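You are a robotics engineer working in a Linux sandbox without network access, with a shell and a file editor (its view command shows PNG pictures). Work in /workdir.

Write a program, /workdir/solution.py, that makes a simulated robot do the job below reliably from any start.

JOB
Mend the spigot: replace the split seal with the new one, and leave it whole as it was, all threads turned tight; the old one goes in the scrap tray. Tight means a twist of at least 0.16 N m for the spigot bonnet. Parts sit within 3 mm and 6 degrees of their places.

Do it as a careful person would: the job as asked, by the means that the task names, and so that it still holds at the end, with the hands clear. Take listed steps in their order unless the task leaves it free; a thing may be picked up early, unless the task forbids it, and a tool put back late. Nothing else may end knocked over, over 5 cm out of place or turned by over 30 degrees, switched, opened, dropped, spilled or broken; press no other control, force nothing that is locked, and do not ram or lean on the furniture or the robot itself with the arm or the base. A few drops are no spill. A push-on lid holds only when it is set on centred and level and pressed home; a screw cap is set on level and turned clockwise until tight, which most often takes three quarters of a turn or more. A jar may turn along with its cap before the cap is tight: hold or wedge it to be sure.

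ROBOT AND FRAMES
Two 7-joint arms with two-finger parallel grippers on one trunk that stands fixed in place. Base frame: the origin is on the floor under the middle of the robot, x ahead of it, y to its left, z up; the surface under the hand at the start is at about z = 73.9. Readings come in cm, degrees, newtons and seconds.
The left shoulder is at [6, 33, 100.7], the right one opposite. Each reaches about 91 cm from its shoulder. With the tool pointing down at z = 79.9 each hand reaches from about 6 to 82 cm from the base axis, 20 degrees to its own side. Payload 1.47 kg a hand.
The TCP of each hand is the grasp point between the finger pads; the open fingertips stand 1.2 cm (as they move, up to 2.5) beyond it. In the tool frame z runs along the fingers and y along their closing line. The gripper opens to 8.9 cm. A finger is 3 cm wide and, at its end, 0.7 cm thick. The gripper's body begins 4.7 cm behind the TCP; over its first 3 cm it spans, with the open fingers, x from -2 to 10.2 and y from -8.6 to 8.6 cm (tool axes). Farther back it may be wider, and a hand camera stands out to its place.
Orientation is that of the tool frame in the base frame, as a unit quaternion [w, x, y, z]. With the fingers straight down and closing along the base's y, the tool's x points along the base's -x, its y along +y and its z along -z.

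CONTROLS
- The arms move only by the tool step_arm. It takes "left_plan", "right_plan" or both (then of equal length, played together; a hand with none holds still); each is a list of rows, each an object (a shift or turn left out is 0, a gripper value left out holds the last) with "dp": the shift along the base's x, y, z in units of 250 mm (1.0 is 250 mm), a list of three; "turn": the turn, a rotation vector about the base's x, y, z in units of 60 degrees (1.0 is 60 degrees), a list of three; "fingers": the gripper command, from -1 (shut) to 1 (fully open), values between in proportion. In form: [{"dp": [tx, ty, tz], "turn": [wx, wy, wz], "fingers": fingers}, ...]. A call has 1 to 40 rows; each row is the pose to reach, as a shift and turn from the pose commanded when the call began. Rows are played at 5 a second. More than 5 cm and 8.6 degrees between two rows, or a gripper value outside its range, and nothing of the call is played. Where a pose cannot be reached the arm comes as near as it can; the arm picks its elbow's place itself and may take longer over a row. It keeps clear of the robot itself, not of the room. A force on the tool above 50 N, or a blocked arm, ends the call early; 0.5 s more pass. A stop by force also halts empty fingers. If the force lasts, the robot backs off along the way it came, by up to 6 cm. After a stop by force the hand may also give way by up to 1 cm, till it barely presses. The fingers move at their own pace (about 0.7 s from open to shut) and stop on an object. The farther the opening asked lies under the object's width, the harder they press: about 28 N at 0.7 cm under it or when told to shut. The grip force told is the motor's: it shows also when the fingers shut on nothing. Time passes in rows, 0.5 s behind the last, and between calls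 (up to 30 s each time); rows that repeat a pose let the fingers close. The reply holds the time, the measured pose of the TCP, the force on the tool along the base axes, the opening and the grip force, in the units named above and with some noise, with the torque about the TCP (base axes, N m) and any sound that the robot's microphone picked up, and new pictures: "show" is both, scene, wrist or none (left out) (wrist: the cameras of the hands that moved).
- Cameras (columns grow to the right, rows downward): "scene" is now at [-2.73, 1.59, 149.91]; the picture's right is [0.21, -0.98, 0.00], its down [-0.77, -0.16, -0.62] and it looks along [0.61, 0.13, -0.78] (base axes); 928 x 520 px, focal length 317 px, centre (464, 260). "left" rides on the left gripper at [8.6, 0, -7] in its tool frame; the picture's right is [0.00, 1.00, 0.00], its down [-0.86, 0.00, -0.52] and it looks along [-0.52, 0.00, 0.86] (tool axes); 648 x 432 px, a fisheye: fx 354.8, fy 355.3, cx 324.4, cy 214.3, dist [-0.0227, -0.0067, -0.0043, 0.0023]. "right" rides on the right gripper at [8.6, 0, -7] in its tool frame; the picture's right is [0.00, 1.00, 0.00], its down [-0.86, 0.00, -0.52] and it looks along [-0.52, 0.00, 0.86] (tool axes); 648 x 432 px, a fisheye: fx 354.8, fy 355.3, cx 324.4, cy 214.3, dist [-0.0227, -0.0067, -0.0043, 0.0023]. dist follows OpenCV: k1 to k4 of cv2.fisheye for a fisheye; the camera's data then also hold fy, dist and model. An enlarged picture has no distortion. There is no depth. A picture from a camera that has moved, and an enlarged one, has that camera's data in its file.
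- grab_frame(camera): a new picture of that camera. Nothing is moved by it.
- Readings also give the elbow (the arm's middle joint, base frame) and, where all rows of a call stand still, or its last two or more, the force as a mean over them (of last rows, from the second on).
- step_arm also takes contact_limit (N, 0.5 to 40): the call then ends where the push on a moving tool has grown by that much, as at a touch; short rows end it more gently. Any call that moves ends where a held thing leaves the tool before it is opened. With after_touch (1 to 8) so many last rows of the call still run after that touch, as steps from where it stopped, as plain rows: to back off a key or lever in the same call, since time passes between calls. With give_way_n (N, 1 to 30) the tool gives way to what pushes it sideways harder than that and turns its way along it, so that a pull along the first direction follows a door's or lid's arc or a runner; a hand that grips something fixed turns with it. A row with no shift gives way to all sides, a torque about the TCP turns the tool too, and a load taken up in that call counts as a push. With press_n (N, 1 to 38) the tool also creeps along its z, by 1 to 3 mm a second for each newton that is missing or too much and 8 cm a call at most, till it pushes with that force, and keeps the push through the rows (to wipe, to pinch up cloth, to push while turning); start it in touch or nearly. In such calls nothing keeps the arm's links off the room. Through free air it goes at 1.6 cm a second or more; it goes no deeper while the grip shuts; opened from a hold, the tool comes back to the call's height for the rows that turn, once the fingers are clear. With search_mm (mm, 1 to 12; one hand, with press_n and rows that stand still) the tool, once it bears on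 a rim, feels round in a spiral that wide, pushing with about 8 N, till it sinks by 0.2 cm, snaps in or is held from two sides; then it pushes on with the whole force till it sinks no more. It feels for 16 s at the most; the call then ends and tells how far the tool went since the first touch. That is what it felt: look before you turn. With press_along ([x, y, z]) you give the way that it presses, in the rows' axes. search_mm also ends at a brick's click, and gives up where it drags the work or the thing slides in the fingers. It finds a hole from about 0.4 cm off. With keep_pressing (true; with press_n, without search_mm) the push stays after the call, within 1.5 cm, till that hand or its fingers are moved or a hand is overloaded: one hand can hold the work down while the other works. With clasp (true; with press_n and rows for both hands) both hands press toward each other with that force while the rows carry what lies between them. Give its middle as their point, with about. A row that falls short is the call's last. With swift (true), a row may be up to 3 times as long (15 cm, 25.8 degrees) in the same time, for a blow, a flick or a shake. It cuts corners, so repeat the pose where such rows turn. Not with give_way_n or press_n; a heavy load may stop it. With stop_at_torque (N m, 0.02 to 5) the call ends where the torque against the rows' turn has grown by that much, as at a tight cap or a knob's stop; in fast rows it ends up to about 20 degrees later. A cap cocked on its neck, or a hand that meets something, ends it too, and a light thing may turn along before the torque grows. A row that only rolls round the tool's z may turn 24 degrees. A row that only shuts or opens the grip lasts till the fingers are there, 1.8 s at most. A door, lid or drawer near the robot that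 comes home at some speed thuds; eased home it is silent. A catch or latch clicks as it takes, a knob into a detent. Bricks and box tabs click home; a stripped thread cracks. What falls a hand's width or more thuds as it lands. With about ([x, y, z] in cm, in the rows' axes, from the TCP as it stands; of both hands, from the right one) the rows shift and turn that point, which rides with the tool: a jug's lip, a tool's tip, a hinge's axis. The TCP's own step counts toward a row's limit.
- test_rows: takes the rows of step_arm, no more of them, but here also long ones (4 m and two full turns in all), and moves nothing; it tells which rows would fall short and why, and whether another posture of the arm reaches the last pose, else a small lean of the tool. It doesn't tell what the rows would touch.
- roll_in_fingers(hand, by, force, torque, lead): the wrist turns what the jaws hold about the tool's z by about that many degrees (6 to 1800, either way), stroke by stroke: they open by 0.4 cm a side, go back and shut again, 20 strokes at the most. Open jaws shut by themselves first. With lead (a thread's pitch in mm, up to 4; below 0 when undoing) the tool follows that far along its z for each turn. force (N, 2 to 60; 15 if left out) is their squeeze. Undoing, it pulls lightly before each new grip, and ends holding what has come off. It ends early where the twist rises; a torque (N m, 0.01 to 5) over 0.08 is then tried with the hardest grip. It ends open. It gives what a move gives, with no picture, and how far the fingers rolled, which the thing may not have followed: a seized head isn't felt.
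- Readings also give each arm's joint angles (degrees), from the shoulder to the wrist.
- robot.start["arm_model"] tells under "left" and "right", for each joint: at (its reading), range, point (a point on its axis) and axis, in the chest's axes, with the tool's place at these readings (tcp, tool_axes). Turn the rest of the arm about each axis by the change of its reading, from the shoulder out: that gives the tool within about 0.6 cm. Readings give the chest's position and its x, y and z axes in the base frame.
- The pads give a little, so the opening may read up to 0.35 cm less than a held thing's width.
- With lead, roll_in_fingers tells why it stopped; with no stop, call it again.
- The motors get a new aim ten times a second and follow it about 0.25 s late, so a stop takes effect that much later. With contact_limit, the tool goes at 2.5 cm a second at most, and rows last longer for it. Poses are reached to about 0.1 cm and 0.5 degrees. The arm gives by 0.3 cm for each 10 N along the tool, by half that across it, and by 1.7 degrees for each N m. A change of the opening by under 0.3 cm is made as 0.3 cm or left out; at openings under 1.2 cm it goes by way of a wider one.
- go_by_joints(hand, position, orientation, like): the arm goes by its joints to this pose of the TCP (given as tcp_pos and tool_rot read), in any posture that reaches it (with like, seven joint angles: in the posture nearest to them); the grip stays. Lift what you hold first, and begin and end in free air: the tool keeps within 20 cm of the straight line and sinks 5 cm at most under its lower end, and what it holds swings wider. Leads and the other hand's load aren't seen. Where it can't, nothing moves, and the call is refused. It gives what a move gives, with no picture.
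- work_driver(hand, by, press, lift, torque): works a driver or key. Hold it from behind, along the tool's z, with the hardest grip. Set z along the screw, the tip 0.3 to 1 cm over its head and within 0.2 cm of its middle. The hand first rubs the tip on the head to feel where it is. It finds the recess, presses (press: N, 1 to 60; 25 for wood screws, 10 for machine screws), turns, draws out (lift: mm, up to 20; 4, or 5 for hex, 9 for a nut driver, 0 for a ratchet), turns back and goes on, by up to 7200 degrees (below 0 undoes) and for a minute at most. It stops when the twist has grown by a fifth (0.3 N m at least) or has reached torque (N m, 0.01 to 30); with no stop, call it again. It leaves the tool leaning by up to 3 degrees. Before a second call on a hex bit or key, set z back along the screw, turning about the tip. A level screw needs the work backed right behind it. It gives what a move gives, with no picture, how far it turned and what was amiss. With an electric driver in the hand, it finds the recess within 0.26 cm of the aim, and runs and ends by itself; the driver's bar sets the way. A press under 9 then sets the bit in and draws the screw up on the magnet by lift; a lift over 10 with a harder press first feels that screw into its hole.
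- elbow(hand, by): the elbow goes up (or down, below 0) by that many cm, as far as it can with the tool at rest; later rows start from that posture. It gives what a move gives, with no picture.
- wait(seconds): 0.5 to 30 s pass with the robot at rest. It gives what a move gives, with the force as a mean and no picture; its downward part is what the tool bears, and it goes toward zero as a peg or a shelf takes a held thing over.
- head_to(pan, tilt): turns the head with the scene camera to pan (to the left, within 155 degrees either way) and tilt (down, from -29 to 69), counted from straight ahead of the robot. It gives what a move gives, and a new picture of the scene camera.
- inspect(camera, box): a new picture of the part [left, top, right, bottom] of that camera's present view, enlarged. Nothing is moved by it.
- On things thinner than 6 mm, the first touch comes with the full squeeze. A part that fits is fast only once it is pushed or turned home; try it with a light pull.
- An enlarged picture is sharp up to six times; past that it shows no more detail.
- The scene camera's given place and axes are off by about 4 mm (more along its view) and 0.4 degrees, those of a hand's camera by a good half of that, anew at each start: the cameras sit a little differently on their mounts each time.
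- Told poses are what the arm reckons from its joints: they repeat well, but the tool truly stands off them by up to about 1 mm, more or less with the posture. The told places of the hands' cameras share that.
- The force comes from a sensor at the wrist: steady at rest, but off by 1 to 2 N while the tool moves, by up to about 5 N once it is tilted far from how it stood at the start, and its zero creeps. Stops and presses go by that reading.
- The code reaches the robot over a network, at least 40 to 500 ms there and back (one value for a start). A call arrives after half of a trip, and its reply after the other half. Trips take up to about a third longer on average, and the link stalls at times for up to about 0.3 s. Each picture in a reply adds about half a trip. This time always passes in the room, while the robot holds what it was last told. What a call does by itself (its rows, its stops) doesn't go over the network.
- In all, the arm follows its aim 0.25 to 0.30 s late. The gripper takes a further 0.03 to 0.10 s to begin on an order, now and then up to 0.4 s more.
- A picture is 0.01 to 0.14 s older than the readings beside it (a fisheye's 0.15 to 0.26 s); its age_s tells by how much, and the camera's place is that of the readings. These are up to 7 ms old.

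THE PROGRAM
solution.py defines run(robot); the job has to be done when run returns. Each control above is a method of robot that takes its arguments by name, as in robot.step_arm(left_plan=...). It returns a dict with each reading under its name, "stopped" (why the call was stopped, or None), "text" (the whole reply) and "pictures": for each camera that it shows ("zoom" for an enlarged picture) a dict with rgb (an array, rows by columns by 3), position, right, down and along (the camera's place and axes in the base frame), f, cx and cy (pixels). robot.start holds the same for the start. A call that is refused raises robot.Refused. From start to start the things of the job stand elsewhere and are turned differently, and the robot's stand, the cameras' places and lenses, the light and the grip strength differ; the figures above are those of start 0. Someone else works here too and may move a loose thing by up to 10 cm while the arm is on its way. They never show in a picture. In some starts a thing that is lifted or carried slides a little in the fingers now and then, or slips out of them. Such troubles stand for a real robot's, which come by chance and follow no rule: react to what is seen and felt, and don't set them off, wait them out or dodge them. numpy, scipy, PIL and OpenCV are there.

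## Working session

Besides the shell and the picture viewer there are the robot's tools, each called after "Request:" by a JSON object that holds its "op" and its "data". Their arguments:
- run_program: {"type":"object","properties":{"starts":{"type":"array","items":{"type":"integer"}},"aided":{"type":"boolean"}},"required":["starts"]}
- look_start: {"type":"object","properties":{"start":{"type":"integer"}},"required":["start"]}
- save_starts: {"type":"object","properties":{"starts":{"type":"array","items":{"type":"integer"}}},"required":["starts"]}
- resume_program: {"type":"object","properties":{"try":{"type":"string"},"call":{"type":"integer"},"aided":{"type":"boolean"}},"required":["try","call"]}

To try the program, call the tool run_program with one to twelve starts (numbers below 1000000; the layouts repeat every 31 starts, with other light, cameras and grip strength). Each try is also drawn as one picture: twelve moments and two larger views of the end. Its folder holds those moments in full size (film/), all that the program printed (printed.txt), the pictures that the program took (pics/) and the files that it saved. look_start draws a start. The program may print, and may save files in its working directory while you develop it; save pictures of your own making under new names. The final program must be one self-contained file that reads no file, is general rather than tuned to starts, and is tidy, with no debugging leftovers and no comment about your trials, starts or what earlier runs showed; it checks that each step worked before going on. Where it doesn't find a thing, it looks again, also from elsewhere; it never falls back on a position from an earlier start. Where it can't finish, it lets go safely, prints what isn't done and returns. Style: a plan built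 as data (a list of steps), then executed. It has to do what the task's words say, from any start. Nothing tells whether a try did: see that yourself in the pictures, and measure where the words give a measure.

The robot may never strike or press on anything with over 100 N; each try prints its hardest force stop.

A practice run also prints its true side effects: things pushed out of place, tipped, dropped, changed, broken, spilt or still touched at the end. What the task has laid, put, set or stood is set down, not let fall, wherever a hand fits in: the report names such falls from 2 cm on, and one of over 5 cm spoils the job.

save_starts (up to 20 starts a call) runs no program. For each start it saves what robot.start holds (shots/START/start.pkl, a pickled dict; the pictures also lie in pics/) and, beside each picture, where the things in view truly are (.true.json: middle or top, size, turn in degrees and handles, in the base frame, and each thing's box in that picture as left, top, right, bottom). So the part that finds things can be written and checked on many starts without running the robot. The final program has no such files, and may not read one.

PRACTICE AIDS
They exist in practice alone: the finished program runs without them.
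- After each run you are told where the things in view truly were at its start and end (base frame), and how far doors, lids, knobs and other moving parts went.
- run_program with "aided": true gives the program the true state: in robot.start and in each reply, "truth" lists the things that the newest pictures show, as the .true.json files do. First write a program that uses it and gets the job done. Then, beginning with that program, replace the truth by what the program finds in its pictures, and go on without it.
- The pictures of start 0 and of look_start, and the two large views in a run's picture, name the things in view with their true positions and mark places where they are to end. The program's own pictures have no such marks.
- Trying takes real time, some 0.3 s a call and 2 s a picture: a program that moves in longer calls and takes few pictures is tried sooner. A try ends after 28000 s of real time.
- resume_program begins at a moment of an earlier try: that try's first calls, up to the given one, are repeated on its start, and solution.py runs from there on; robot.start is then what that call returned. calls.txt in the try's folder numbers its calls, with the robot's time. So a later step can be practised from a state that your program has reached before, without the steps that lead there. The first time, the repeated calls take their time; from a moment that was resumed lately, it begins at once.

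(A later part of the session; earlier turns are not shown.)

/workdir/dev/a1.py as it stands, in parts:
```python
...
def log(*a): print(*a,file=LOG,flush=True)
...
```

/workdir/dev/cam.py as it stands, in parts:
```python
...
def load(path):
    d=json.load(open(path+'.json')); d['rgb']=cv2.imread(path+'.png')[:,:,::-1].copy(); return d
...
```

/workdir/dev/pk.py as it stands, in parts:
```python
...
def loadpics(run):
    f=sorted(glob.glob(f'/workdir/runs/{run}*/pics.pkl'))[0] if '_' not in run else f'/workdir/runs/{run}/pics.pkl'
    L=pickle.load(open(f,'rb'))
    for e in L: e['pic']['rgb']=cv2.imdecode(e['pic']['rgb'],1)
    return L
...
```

View /tmp/a.png

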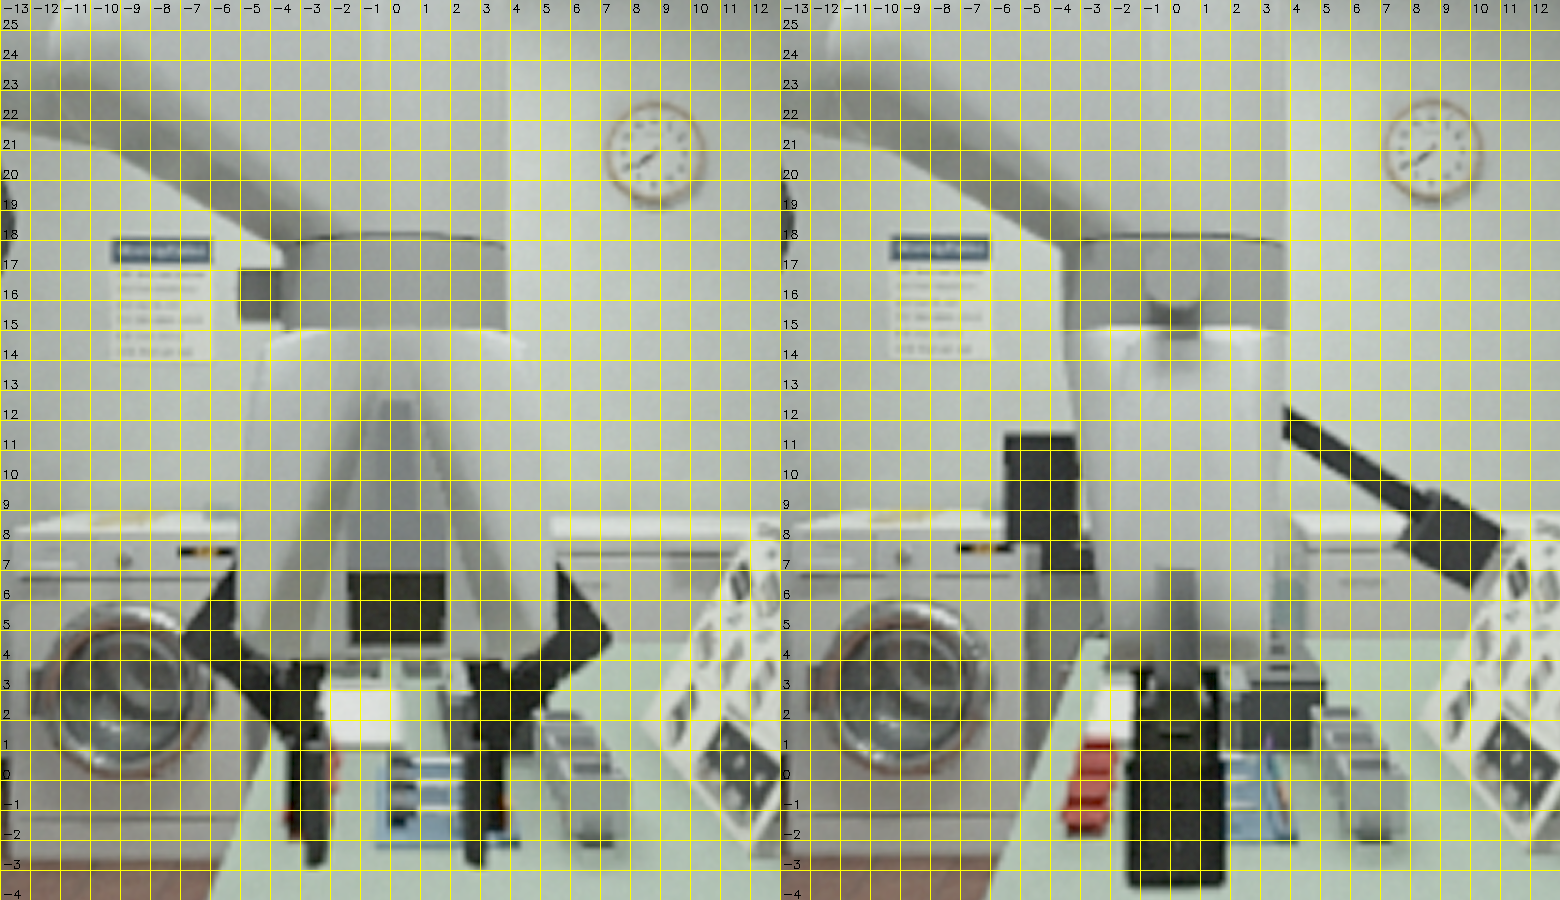

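```bash
cd /workdir && ls && ls dev runs && cat dev/a1.py
```

```text
dev
pics
runs
shots
solution.py
start0
summ.py
dev:
a1.py
base1.py
cam.py
e1.py
e2.py
e3.py
e4.py
e5.py
e6.py
lg.sh
lib.py
mont.py
pk.py
t1.py
t2.py

runs:
003_start0
004_start0
005_start0
006_start0
007_start0
008_start0
009_start0
010_start0
011_start0
012_start0
013_start1
013_start11
013_start13
013_start16
013_start2
013_start23
013_start3
013_start4
013_start5
013_start6
013_start8
013_start9
014_start8
import numpy as np, cv2, pickle
from scipy.spatial.transform import Rotation
UP=np.array([0,0,1.0])
def turn_of(yaw,lean=0.0): return Rotation.from_euler('ZY',[yaw,180.0+lean],degrees=True)
LOG=open('log.txt','w')
def log(*a): print(*a,file=LOG,flush=True)
class Hand:
    def __init__(s,rig,side):
        s.rig=rig; s.side=side
        m=rig.robot.start['arm_model'][side]
        s.shoulder=np.array(m['point'][0])+rig.robot.start['chest position']
        s.sense=-np.sign(np.dot(m['axis'][6],np.array(m['tool_axes'])[2]))
    def read(s,k): return s.rig.reply[s.side+'_'+k]
    @property
    def pos(s): return np.array(s.read('tcp_pos'),float)
    @property
    def rot(s):
        w,x,y,z=s.read('tool_rot'); return Rotation.from_quat([x,y,z,w])
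    def bearing(s,p): return np.degrees(np.arctan2(p[1]-s.shoulder[1],p[0]-s.shoulder[0]))
    @property
    def yaw(s):
        y=s.rot.apply([0,1,0]); a=np.degrees(np.arctan2(-y[0],y[1]))
        ref=s.bearing(s.pos)+180+s.sense*s.read('joint angles')[6]
        return ref+(a-ref+180)%360-180
    def go(s,p=None,yaw=None,lean=0,opening=None,pace=4.0,hold=1,**kw):
        p0,R0,y0=s.pos,s.rot,s.yaw
        p=p0 if p is None else np.array(p,float)
        yaw=y0 if yaw is None else s.bearing(p)+(yaw-s.bearing(p))%360
        rest=(turn_of(yaw-y0,180)*R0).inv()*turn_of(yaw,lean)
        n=int(np.ceil(max(1,np.linalg.norm(p-p0)/pace,(abs(yaw-y0)+np.degrees(rest.magnitude()))/8)))
        done=0; pa,Ra=p0,R0
        while done<n:
            m=min(n-done,20); rows=[]
            for i in range(done+1,done+m+1):
                t=i/n; pt=p0+(p-p0)*t; Rt=turn_of((yaw-y0)*t,180)*R0*Rotation.from_rotvec(rest.as_rotvec()*t)
                row={'dp':((pt-pa)/25).tolist(),'turn':((Rt*Ra.inv()).as_rotvec(degrees=True)/60).tolist()}
                if opening is not None: row['fingers']=float(np.clip(opening/4.45-1,-1,1))
                rows.append(row)
            done+=m; pa,Ra=pt,Rt
            if done==n: rows+=[rows[-1]]*hold
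            r=s.rig.call('step_arm',**{s.side+'_plan':rows},**(kw if done==n else {k:v for k,v in kw.items() if k!='show'}))
            if r['stopped']: return r
        if np.linalg.norm(s.pos-p)>0.5 and 'press_n' not in kw: log('SHORT',p,s.pos)
        return r
    def fingers(s,opening,**kw):
        return s.rig.call('step_arm',**{s.side+'_plan':[{'fingers':float(np.clip(opening/4.45-1,-1,1))}]*3},**kw)
class Rig:
    def __init__(s,robot):
        s.robot=robot; s.reply=robot.start; s.T={}; s.n=0; s.held=None; s.pics=[]
        s.note(robot.start)
        s.left=Hand(s,'left'); s.right=Hand(s,'right')
    def note(s,r):
        for t in r.get('truth') or []: s.T[t['name']]=t
    def call(s,name,**kw):
        r=getattr(s.robot,name)(**kw); s.n+=1
        if 'left_tcp_pos' in r: s.reply=r
        s.note(r); h=s.left
        txt='%d %s t=%.1f p=%s yaw=%.1f F=%s T=%s o=%.2f g=%.0f j=%s'%(s.n,name,s.reply['clock'],h.pos.tolist(),h.yaw,h.read('force'),h.read('ft_torque')[2],h.read('opening'),h.read('grasp_force'),[round(a) for a in h.read('joint angles')])
        if s.held:
            t=[t for t in r.get('truth') or [] if t['name']==s.held]
            if t: txt+=' HELD %s tilt %s'%(np.round(h.rot.inv().apply(t[0]['centre']-h.pos),2),t[0]['tilt'])
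        extra={k:v for k,v in r.items() if not k.startswith(('left','right','chest','head','clock','text','pictures','truth')) and v}
        log(txt,extra or '')
        for c,p in (r.get('pictures') or {}).items():
            q=dict(p); q['rgb']=cv2.imencode('.png',p['rgb'])[1]
            s.pics.append(dict(n=s.n,cam=c,pic=q,pos=h.pos,quat=h.read('tool_rot'),opening=h.read('opening'),truth=r.get('truth'),held=s.held,tag=s.tag))
        return r
    tag=''
    def at(s,name): return np.array(s.T[name]['centre'],float)
def run(robot):
    g=Rig(robot)
    try: job(g)
    except AssertionError as e: print('FAIL',e)
    finally: pickle.dump(g.pics,open('pics.pkl','wb'))
def job(g):
    h=g.left; W=90
    g.right.go([30,-35,112]); h.go([30,38,112],yaw=30)
    g.tag='survey'; g.call('head_to',pan=5,tilt=48)
    S=g.at('spigot bonnet')*[1,1,0]
    h.go(S+[-14,8,104],yaw=10,show='wrist')
    g.tag='calib'
    for yaw in (20,110,200,290):
        h.go(S+[0,0,93],yaw=yaw,opening=8.9,hold=2,show='wrist')
    h.go(S+[0,0,93],yaw=W)
    h.go(S+[0,0,85.3],opening=7,pace=2); h.fingers(0); g.held='spigot bonnet'
    for k in range(4):
        r=g.call('roll_in_fingers',hand='left',by=-1800,force=30,lead=-3)
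        if r['stopped']: break
    assert 'come off' in (r['stopped'] or ''), 'not off'
    def chk(r):
        assert 'left the tool' not in (r['stopped'] or '') and h.read('opening')>1.0, 'LOST %s at call %d'%(g.held,g.n)
    def carry(p,yaw=W,**k):
        g.tag='held'; r=h.go(p,yaw=yaw,show='wrist',**k)
        if 'left the tool' in (r['stopped'] or ''):
            g.tag='lost'; g.call('wait',seconds=2); g.call('grab_frame',camera='left'); log(g.T[g.held]); p=g.at(g.held)
            if p[2]>70:
                h.go([*h.pos[:2],95],opening=8.9)
                for yaw in (40,130): h.go([p[0],p[1],95],yaw=yaw); h.go([p[0],p[1],89 if np.linalg.norm(p[:2]-S[:2])>14 else 93],yaw=yaw,show='wrist')
            assert False,'LOST %s %s'%(g.held,g.T[g.held])
        chk(r)
    def down(xy,z,yaw=W,lean=0):
        carry([*xy,z+1.5],yaw,lean=lean)
        r=h.go([*xy,z-0.7],yaw=yaw,lean=lean,pace=0.2,contact_limit=3); chk(r); assert r['stopped'],'no touch'
        h.fingers(h.read('opening')+2.5); g.held=None; g.tag='put'
        h.go(h.pos+[0,0,10],yaw=yaw,lean=lean,show='wrist')
    def pick(name,z,op):
        g.tag='pick'
        h.go([*h.pos[:2],93])
        for k in range(3):
            p=g.at(name); assert np.linalg.norm(p[:2]-h.shoulder[:2])<69.5,'far'
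            assert g.T[name]['tilt']<10,'lying'
            yaw=W if abs(p[1]-S[1]-8)>9 or name!='new seal' else 20
            if k==0: h.go([p[0],p[1],93],yaw=yaw,opening=op)
            h.go([p[0],p[1],z+6],yaw=yaw,opening=op,show='wrist')
            if np.linalg.norm(g.at(name)-p)>0.3: log('MOVED early',name,p,g.at(name)); continue
            h.go([p[0],p[1],z],pace=2,show='wrist')
            if np.linalg.norm(g.at(name)-p)>0.3: log('MOVED late',name,p,g.at(name)); h.go(h.pos+[0,0,6]); continue
            break
        h.fingers(0); g.held=name
        carry([*h.pos[:2],93],yaw)
    carry([*S[:2],93.3],None,pace=1.5)
    A=S+[-12,19,0]; B=S+[-2,27,0]
    carry(A+[0,0,93]); down(A[:2],77.4)
    h.go(S+[0,0,93],yaw=W,opening=5); g.tag='stem'; h.go(S+[0,0,87.5],pace=2,show='wrist'); h.fingers(0); g.held='spigot stem'
    carry(S+[0,0,91],pace=1); carry(B+[0,0,91]); down(B[:2],78.7)
    h.go(S+[0,0,91],yaw=W,opening=4.5); g.tag='old'; h.go(S+[0,0,85.7],pace=2,show='wrist'); h.fingers(0); g.held='split seal'
    chk(h.go(S+[0,0,86.5],pace=0.3,hold=2))
    carry(S+[0,0,91],pace=1)
    g.call('grab_frame',camera='scene')
    for k in range(2):
        p=g.at('scrap tray'); d=np.linalg.norm(p[:2]-h.shoulder[:2]); far=d>67
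        yaw,lean=(h.bearing(p)+180,22) if far else (h.bearing(p)+180,0)
        carry([p[0],p[1],90],yaw,lean=lean)
    if far: p=p+1.9*np.array([np.cos(np.radians(yaw)),np.sin(np.radians(yaw)),0])
    down(p[:2],79.5,yaw,lean)
    h.go([*h.pos[:2],93],yaw=yaw,lean=lean); h.go(S+[-8,0,93],yaw=W); g.call('grab_frame',camera='scene')
    pick('new seal',79.1,4.5)
    carry(S+[0,0,93]); carry(S+[0,0,88.8],pace=2)
    h.go(S+[0,0,87],yaw=W,pace=0.3,contact_limit=3)
    g.call('step_arm',left_plan=[{}]*15,press_n=18); g.call('step_arm',left_plan=[{}]*5,press_n=25)
    h.fingers(4); g.held=None; g.tag='seated'; h.go(S+[0,0,90],yaw=W); h.go(S+[0,0,90],yaw=W,show='wrist'); log(g.T['new seal'])
    h.fingers(0); h.go(S+[0,0,86],pace=0.3,contact_limit=10); h.go(S+[0,0,90]); log(g.T['new seal'])
    pick('spigot stem',78.7,4.5)
    carry(S+[0,0,93]); carry(S+[0,0,89.8],pace=2)
    chk(h.go(S+[0,0,87],yaw=W,pace=0.2,contact_limit=4))
    h.fingers(4); g.held=None; g.tag='seated'; h.go(S+[0,0,93],show='wrist'); log(g.T['spigot stem'])
    pick('spigot bonnet',77.4,7)
    carry(S+[0,0,93.3])
    chk(h.go(S+[0,0,85],yaw=W,pace=0.3,contact_limit=4)); log(g.T['spigot bonnet'])
    for k in range(4):
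        r=g.call('roll_in_fingers',hand='left',by=1800,force=30,lead=3,torque=0.25)
        if r['stopped']: break
    g.held=None; g.tag='end'; h.go(S+[0,0,93],opening=8.9,show='wrist'); log(g.T['spigot bonnet'])
    print('done')
```

```bash
cd /workdir && cat dev/cam.py dev/pk.py dev/mont.py dev/lg.sh summ.py; nproc; python3 -c "import cv2, scipy, numpy; print(cv2.__version__, scipy.__version__, numpy.__version__)"
```

```text
import numpy as np, cv2, json
def load(path):
    d=json.load(open(path+'.json')); d['rgb']=cv2.imread(path+'.png')[:,:,::-1].copy(); return d
def proj(d,P):
    P=np.atleast_2d(P)-np.array(d['position']); A=np.array([d['right'],d['down'],d['along']]); q=P@A.T
    if d.get('model')=='fisheye':
        r=np.hypot(q[:,0],q[:,1]); t=np.arctan2(r,q[:,2]); k=d['dist']
        td=t*(1+k[0]*t**2+k[1]*t**4+k[2]*t**6+k[3]*t**8); s=td/np.maximum(r,1e-9)
        return np.c_[d['cx']+d['f']*q[:,0]*s,d['cy']+d['fy']*q[:,1]*s]
    return np.c_[d['cx']+d['f']*q[:,0]/q[:,2],d['cy']+d.get('fy',d['f'])*q[:,1]/q[:,2]]
def ortho(d,o,u,v,ur,vr,s=80):
    U,V=np.meshgrid(np.arange(ur[0],ur[1],1/s),np.arange(vr[1],vr[0],-1/s))
    P=np.array(o)+U[...,None]*np.array(u)+V[...,None]*np.array(v)
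    px=proj(d,P.reshape(-1,3)).reshape(U.shape+(2,)).astype(np.float32)
    im=cv2.remap(d['rgb'][:,:,::-1].copy(),px[...,0],px[...,1],cv2.INTER_CUBIC)
    im=(255*(im/255.)**0.6).astype(np.uint8)
    for a in np.arange(np.ceil(ur[0]),ur[1],1):
        x=int((a-ur[0])*s); cv2.line(im,(x,0),(x,im.shape[0]),(0,255,255),1); cv2.putText(im,'%g'%a,(x+2,12),0,0.4,(0,0,0),1)
    for a in np.arange(np.ceil(vr[0]),vr[1],1):
        y=int((vr[1]-a)*s); cv2.line(im,(0,y),(im.shape[1],y),(0,255,255),1); cv2.putText(im,'%g'%a,(2,y-2),0,0.4,(0,0,0),1)
    return im
import sys,pickle,glob,cv2,numpy as np
def loadpics(run):
    f=sorted(glob.glob(f'/workdir/runs/{run}*/pics.pkl'))[0] if '_' not in run else f'/workdir/runs/{run}/pics.pkl'
    L=pickle.load(open(f,'rb'))
    for e in L: e['pic']['rgb']=cv2.imdecode(e['pic']['rgb'],1)
    return L
def sheet(ims,cols,H,out='/tmp/a.png'):
    ims=[cv2.resize(i,(int(i.shape[1]*H/i.shape[0]),H),interpolation=cv2.INTER_AREA) for i in ims]
    W=max(i.shape[1] for i in ims); rows=(len(ims)+cols-1)//cols
    M=np.zeros((rows*H,cols*W,3),np.uint8)
    for k,i in enumerate(ims): M[k//cols*H:(k//cols+1)*H,k%cols*W:k%cols*W+i.shape[1]]=i
    cv2.imwrite(out,M)
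def label(e):
    im=e['pic']['rgb'][:,:,::-1]
    if e['cam']!='scene': im=im[::-1,::-1]
    im=im.copy(); cv2.putText(im,'%d %s'%(e['n'],e['tag']),(5,im.shape[0]-10),0,0.9,(0,0,255),2); return im
if __name__=='__main__':
    L=loadpics(sys.argv[1]); ns=[int(a) for a in sys.argv[4:]]
    print([(e['n'],e['tag']) for e in L] if not ns else '')
    sheet([label(e) for e in L if not ns or e['n'] in ns],int(sys.argv[2]),int(sys.argv[3]))
import sys,cv2,numpy as np
# mont.py out cols height [r] files...
out=sys.argv[1]; cols=int(sys.argv[2]); H=int(sys.argv[3]); fs=sys.argv[4:]
rot=fs[0]=='r'
if rot: fs=fs[1:]
ims=[]
for f in fs:
    im=cv2.imread(f)
    if rot: im=im[::-1,::-1]
    im=cv2.resize(im,(int(im.shape[1]*H/im.shape[0]),H),interpolation=cv2.INTER_AREA if H<im.shape[0] else cv2.INTER_CUBIC)
    cv2.putText(im,'/'.join(x for x in f.split('/')[-3:] if x!='pics')[-30:],(3,14),0,0.45,(0,255,255),1)
    ims.append(im)
W=max(i.shape[1] for i in ims)
rows=(len(ims)+cols-1)//cols
M=np.zeros((rows*H,cols*W,3),np.uint8)
for k,i in enumerate(ims): M[k//cols*H:(k//cols+1)*H,k%cols*W:k%cols*W+i.shape[1]]=i
cv2.imwrite(out,M)
#!/bin/bash
# lg.sh run from to
R=$(ls -d runs/${1}_* | tail -1); sed 's/step_arm //; s/, /,/g; s/stopped in row [0-9]* (left hand): //; s/the force on the tool changed by as much.*/TOUCH/' $R/log.txt | sed -n "${2:-1},${3:-999}p" | cut -c1-${4:-230}
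import json,pickle,glob,os
for s in range(31):
    if not os.path.exists(f'shots/{s}'): continue
    d=pickle.load(open(f'shots/{s}/start.pkl','rb'))
    T={}
    for f in glob.glob(f'shots/{s}/pics/*.true.json'):
        for t in json.load(open(f))['things']: T[t['name']]=t
    print(s,'L',d['left_tcp_pos'],'R',d['right_tcp_pos'],d['head pan, tilt'])
    for n,t in T.items():
        if n!='scrap': print('    ',n,t.get('centre'),t['size'],t['yaw'],t.get('foot_top_z'))
d=pickle.load(open(f'shots/0/start.pkl','rb'))
print(d.keys()); print(d['arm_model']); print(d['text'])
2
4.12.0 1.16.1 2.3.5
```

```bash
cd /workdir && python3 dev/pk.py 013_start5 5 260 && cp /tmp/a.png /tmp/a1.png; python3 - <<'E'
import pickle
d=pickle.load(open('shots/0/start.pkl','rb'))
print([k for k in d]); print(d['arm_model']); print({k:(v if k!='rgb' else v.shape) for k,v in d['pictures']['left'].items()}); print({k:(v if k!='rgb' else v.shape) for k,v in d['pictures']['scene'].items()})
E
cat shots/5/pics/000_scene.true.json | head -c 2500
```

```text
[(3, 'survey'), (4, 'survey'), (5, 'calib'), (6, 'calib'), (7, 'calib'), (8, 'calib'), (15, 'held'), (17, 'held'), (18, 'held'), (21, 'put'), (23, 'stem'), (25, 'held'), (26, 'held'), (27, 'held'), (30, 'put'), (32, 'old'), (35, 'held'), (36, 'held'), (37, 'held'), (38, 'held'), (39, 'held'), (42, 'put'), (45, 'put'), (48, 'pick'), (49, 'pick'), (51, 'held'), (52, 'held'), (53, 'held'), (59, 'seated'), (65, 'pick'), (66, 'pick'), (68, 'held'), (69, 'held'), (70, 'held'), (73, 'seated'), (76, 'pick'), (77, 'pick'), (79, 'held'), (80, 'held'), (85, 'end')]
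['stopped', 'text', 'clock', 'left_tcp_pos', 'left_tool_rot', 'left_force', 'left_ft_torque', 'left_opening', 'left_grasp_force', 'left_joint angles', 'left_elbow', 'right_tcp_pos', 'right_tool_rot', 'right_force', 'right_ft_torque', 'right_opening', 'right_grasp_force', 'right_joint angles', 'right_elbow', 'chest position', 'chest axes', 'head pan, tilt', 'pictures', 'arm_model']
{'left': {'at': [51.03, -28.16, -15.89, 114.69, -7.46, 92.57, -143.42], 'range': [[-175.0, 175.0], [-116.0, 118.0], [-175.0, 175.0], [-3.0, 181.0], [-175.0, 175.0], [-95.0, 178.0], [-175.0, 175.0]], 'point': [[6.0, 33.0, 0.0], [6.0, 33.0, 0.0], [-2.7, 43.75, 25.83], [1.22, 41.19, 28.21], [29.01, 21.8, 37.41], [29.01, 21.8, 37.41], [35.11, 17.27, 27.7]], 'axis': [[0.0, 0.0, -1.0], [0.7774, 0.629, 0.0], [0.2968, -0.3669, -0.8816], [0.5959, 0.7926, -0.1292], [-0.802, 0.5957, -0.0442], [0.5963, 0.8028, 0.0006], [0.0001, -0.0008, 1.0]], 'slides': [False, False, False, False, False, False, False], 'tcp': [35.11, 17.28, 12.72], 'tool_axes': [[-1.0, 0.0004, 0.0001], [0.0004, 1.0, 0.0008], [-0.0001, 0.0008, -1.0]]}, 'right': {'at': [39.04, -11.09, -1.41, 96.63, -0.27, 94.47, -142.25], 'range': [[-175.0, 175.0], [-116.0, 118.0], [-175.0, 175.0], [-3.0, 181.0], [-175.0, 175.0], [-95.0, 178.0], [-175.0, 175.0]], 'point': [[6.0, -33.0, 0.0], [6.0, -33.0, 0.0], [1.62, -36.55, 28.75], [5.7, -33.41, 29.76], [32.29, -12.95, 40.15], [32.29, -12.95, 40.15], [38.3, -8.31, 30.45]], 'axis': [[0.0, 0.0, 1.0], [-0.6299, 0.7767, 0.0], [-0.1494, -0.1212, 0.9813], [-0.611, 0.7916, 0.0047], [0.7894, 0.6089, 0.0776], [-0.6107, 0.7918, 0.0001], [-0.0003, -0.0001, -1.0]], 'slides': [False, False, False, False, False, False, False], 'tcp': [38.3, -8.31, 15.47], 'tool_axes': [[-1.0, 0.0019, 0.0003], [0.0019, 1.0, -0.0001], [-0.0003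, -0.0001, -1.0]]}}
{'position': array([ 26.56,  17.24, 120.49]), 'right': array([-3.0e-04,  1.0e+00,  1.5e-03]), 'down': array([ 8.563e-01, -6.000e-04,  5.164e-01]), 'along': array([ 0.5164,  0.0014, -0.8563]), 'f': 354.8, 'cx': 324.4, 'cy': 214.3, 'fy': 355.3, 'dist': array([-0.0227, -0.0067, -0.0043,  0.0023]), 'model': 'fisheye', 'age_s': 0.243, 'rgb': (432, 648, 3)}
{'position': array([ -2.73,   1.59, 149.91]), 'right': array([ 0.2077, -0.9782,  0.    ]), 'down': array([-0.7659, -0.1626, -0.6221]), 'along': array([ 0.6085,  0.1292, -0.783 ]), 'f': 316.8, 'cx': 464.0, 'cy': 260.0, 'age_s': 0.108, 'rgb': (520, 928, 3)}
{"time_s": 0.0, "things": [{"name": "new seal", "centre": [62.7, 10.6, 75.9], "size": [2.6, 2.6, 3.8], "yaw": 141.0, "tilt": 0, "foot_top_z": [74.0, 77.8], "box": [437, 237, 446, 249]}, {"name": "spigot stem", "centre": [60.0, 0.0, 85.9], "size": [2.4, 2.4, 6.2], "yaw": -90.0, "tilt": 0, "foot_top_z": [82.8, 89.0], "box": [475, 218, 479, 226]}, {"name": "spigot bonnet", "centre": [60.0, 0.0, 84.4], "size": [4.4, 4.4, 5.0], "yaw": -90.0, "tilt": 0, "foot_top_z": [81.9, 86.8], "box": [468, 219, 485, 243]}, {"name": "scrap", "top": [44.2, -1.4, 74.4], "size": [10.4, 7.9], "yaw": 10.0}, {"name": "scrap tray", "centre": [44.2, -1.4, 75.1], "size": [11.0, 8.5, 2.2], "yaw": 10.0, "tilt": 0, "foot_top_z": [74.0, 76.2], "box": [462, 277, 499, 318]}]}
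```

View /tmp/a1.png

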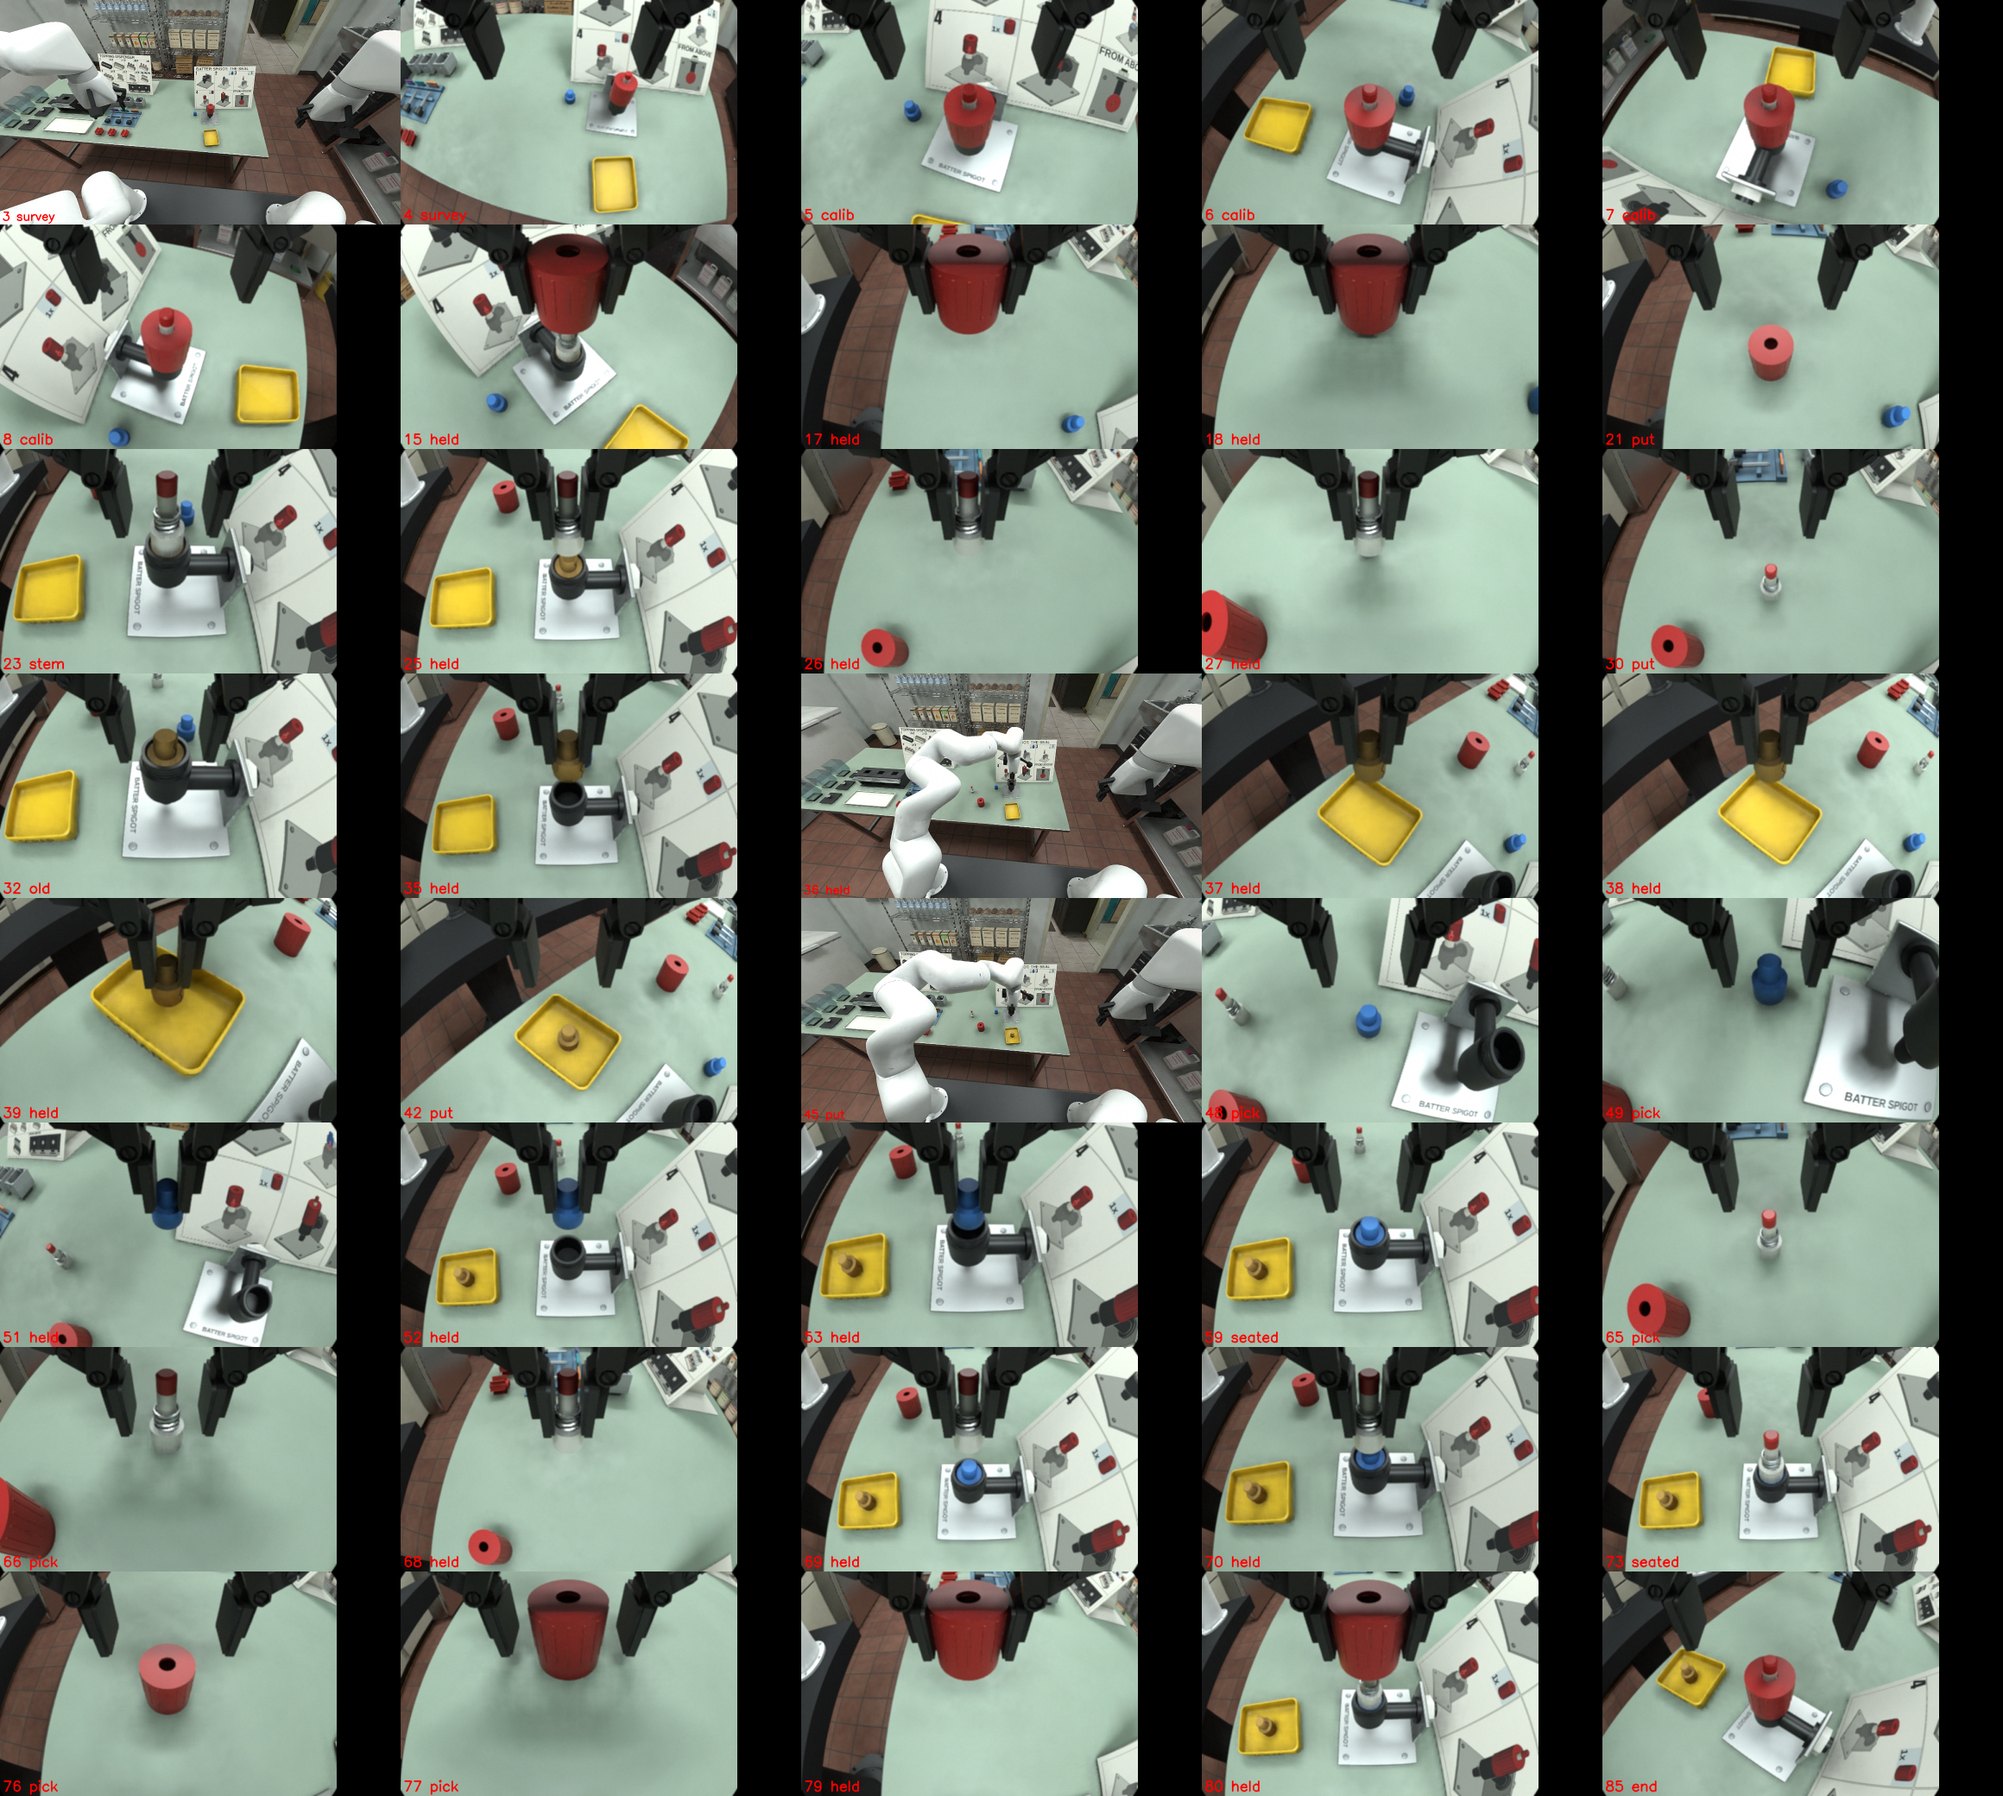

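```bash
cd /workdir && cat > dev/col.py <<'E'
import sys; sys.path.insert(0,'dev')
from pk import *; from cam import proj
import matplotlib; matplotlib.use('Agg'); import matplotlib.pyplot as plt
runs=['010_start0']+['013_start%d'%i for i in (1,2,3,4,5,6,8,9,11,13,16,23)]
fig,ax=plt.subplots(4,4,figsize=(20,16)); ax=ax.ravel()
for a,r in zip(ax,runs):
    L=loadpics(r); X=[];C=[]
    for e in L:
        if e['cam']!='left': continue
        im=cv2.GaussianBlur(e['pic']['rgb'].astype(np.float32),(0,0),1.0)
        p=im[::5,::5].reshape(-1,3); X.append(p)
    p=np.concatenate(X); l=np.log(p+6)
    u=l[:,0]-l[:,1]; v=l[:,2]-l[:,1]
    k=np.random.permutation(len(u))[:60000]
    a.scatter(u[k],v[k],c=np.clip(p[k]/255,0,1),s=1.5); a.set_xlim(-1.2,1.8); a.set_ylim(-2,1); a.set_title(r+' med %s'%np.median(p,0).round()); a.grid()
plt.tight_layout(); plt.savefig('/tmp/a.png',dpi=80)
E
python3 dev/col.py
```

```text
Traceback (most recent call last):
  File "/workdir/dev/col.py", line 3, in <module>
    import matplotlib; matplotlib.use('Agg'); import matplotlib.pyplot as plt
    ^^^^^^^^^^^^^^^^^
ModuleNotFoundError: No module named 'matplotlib'
```

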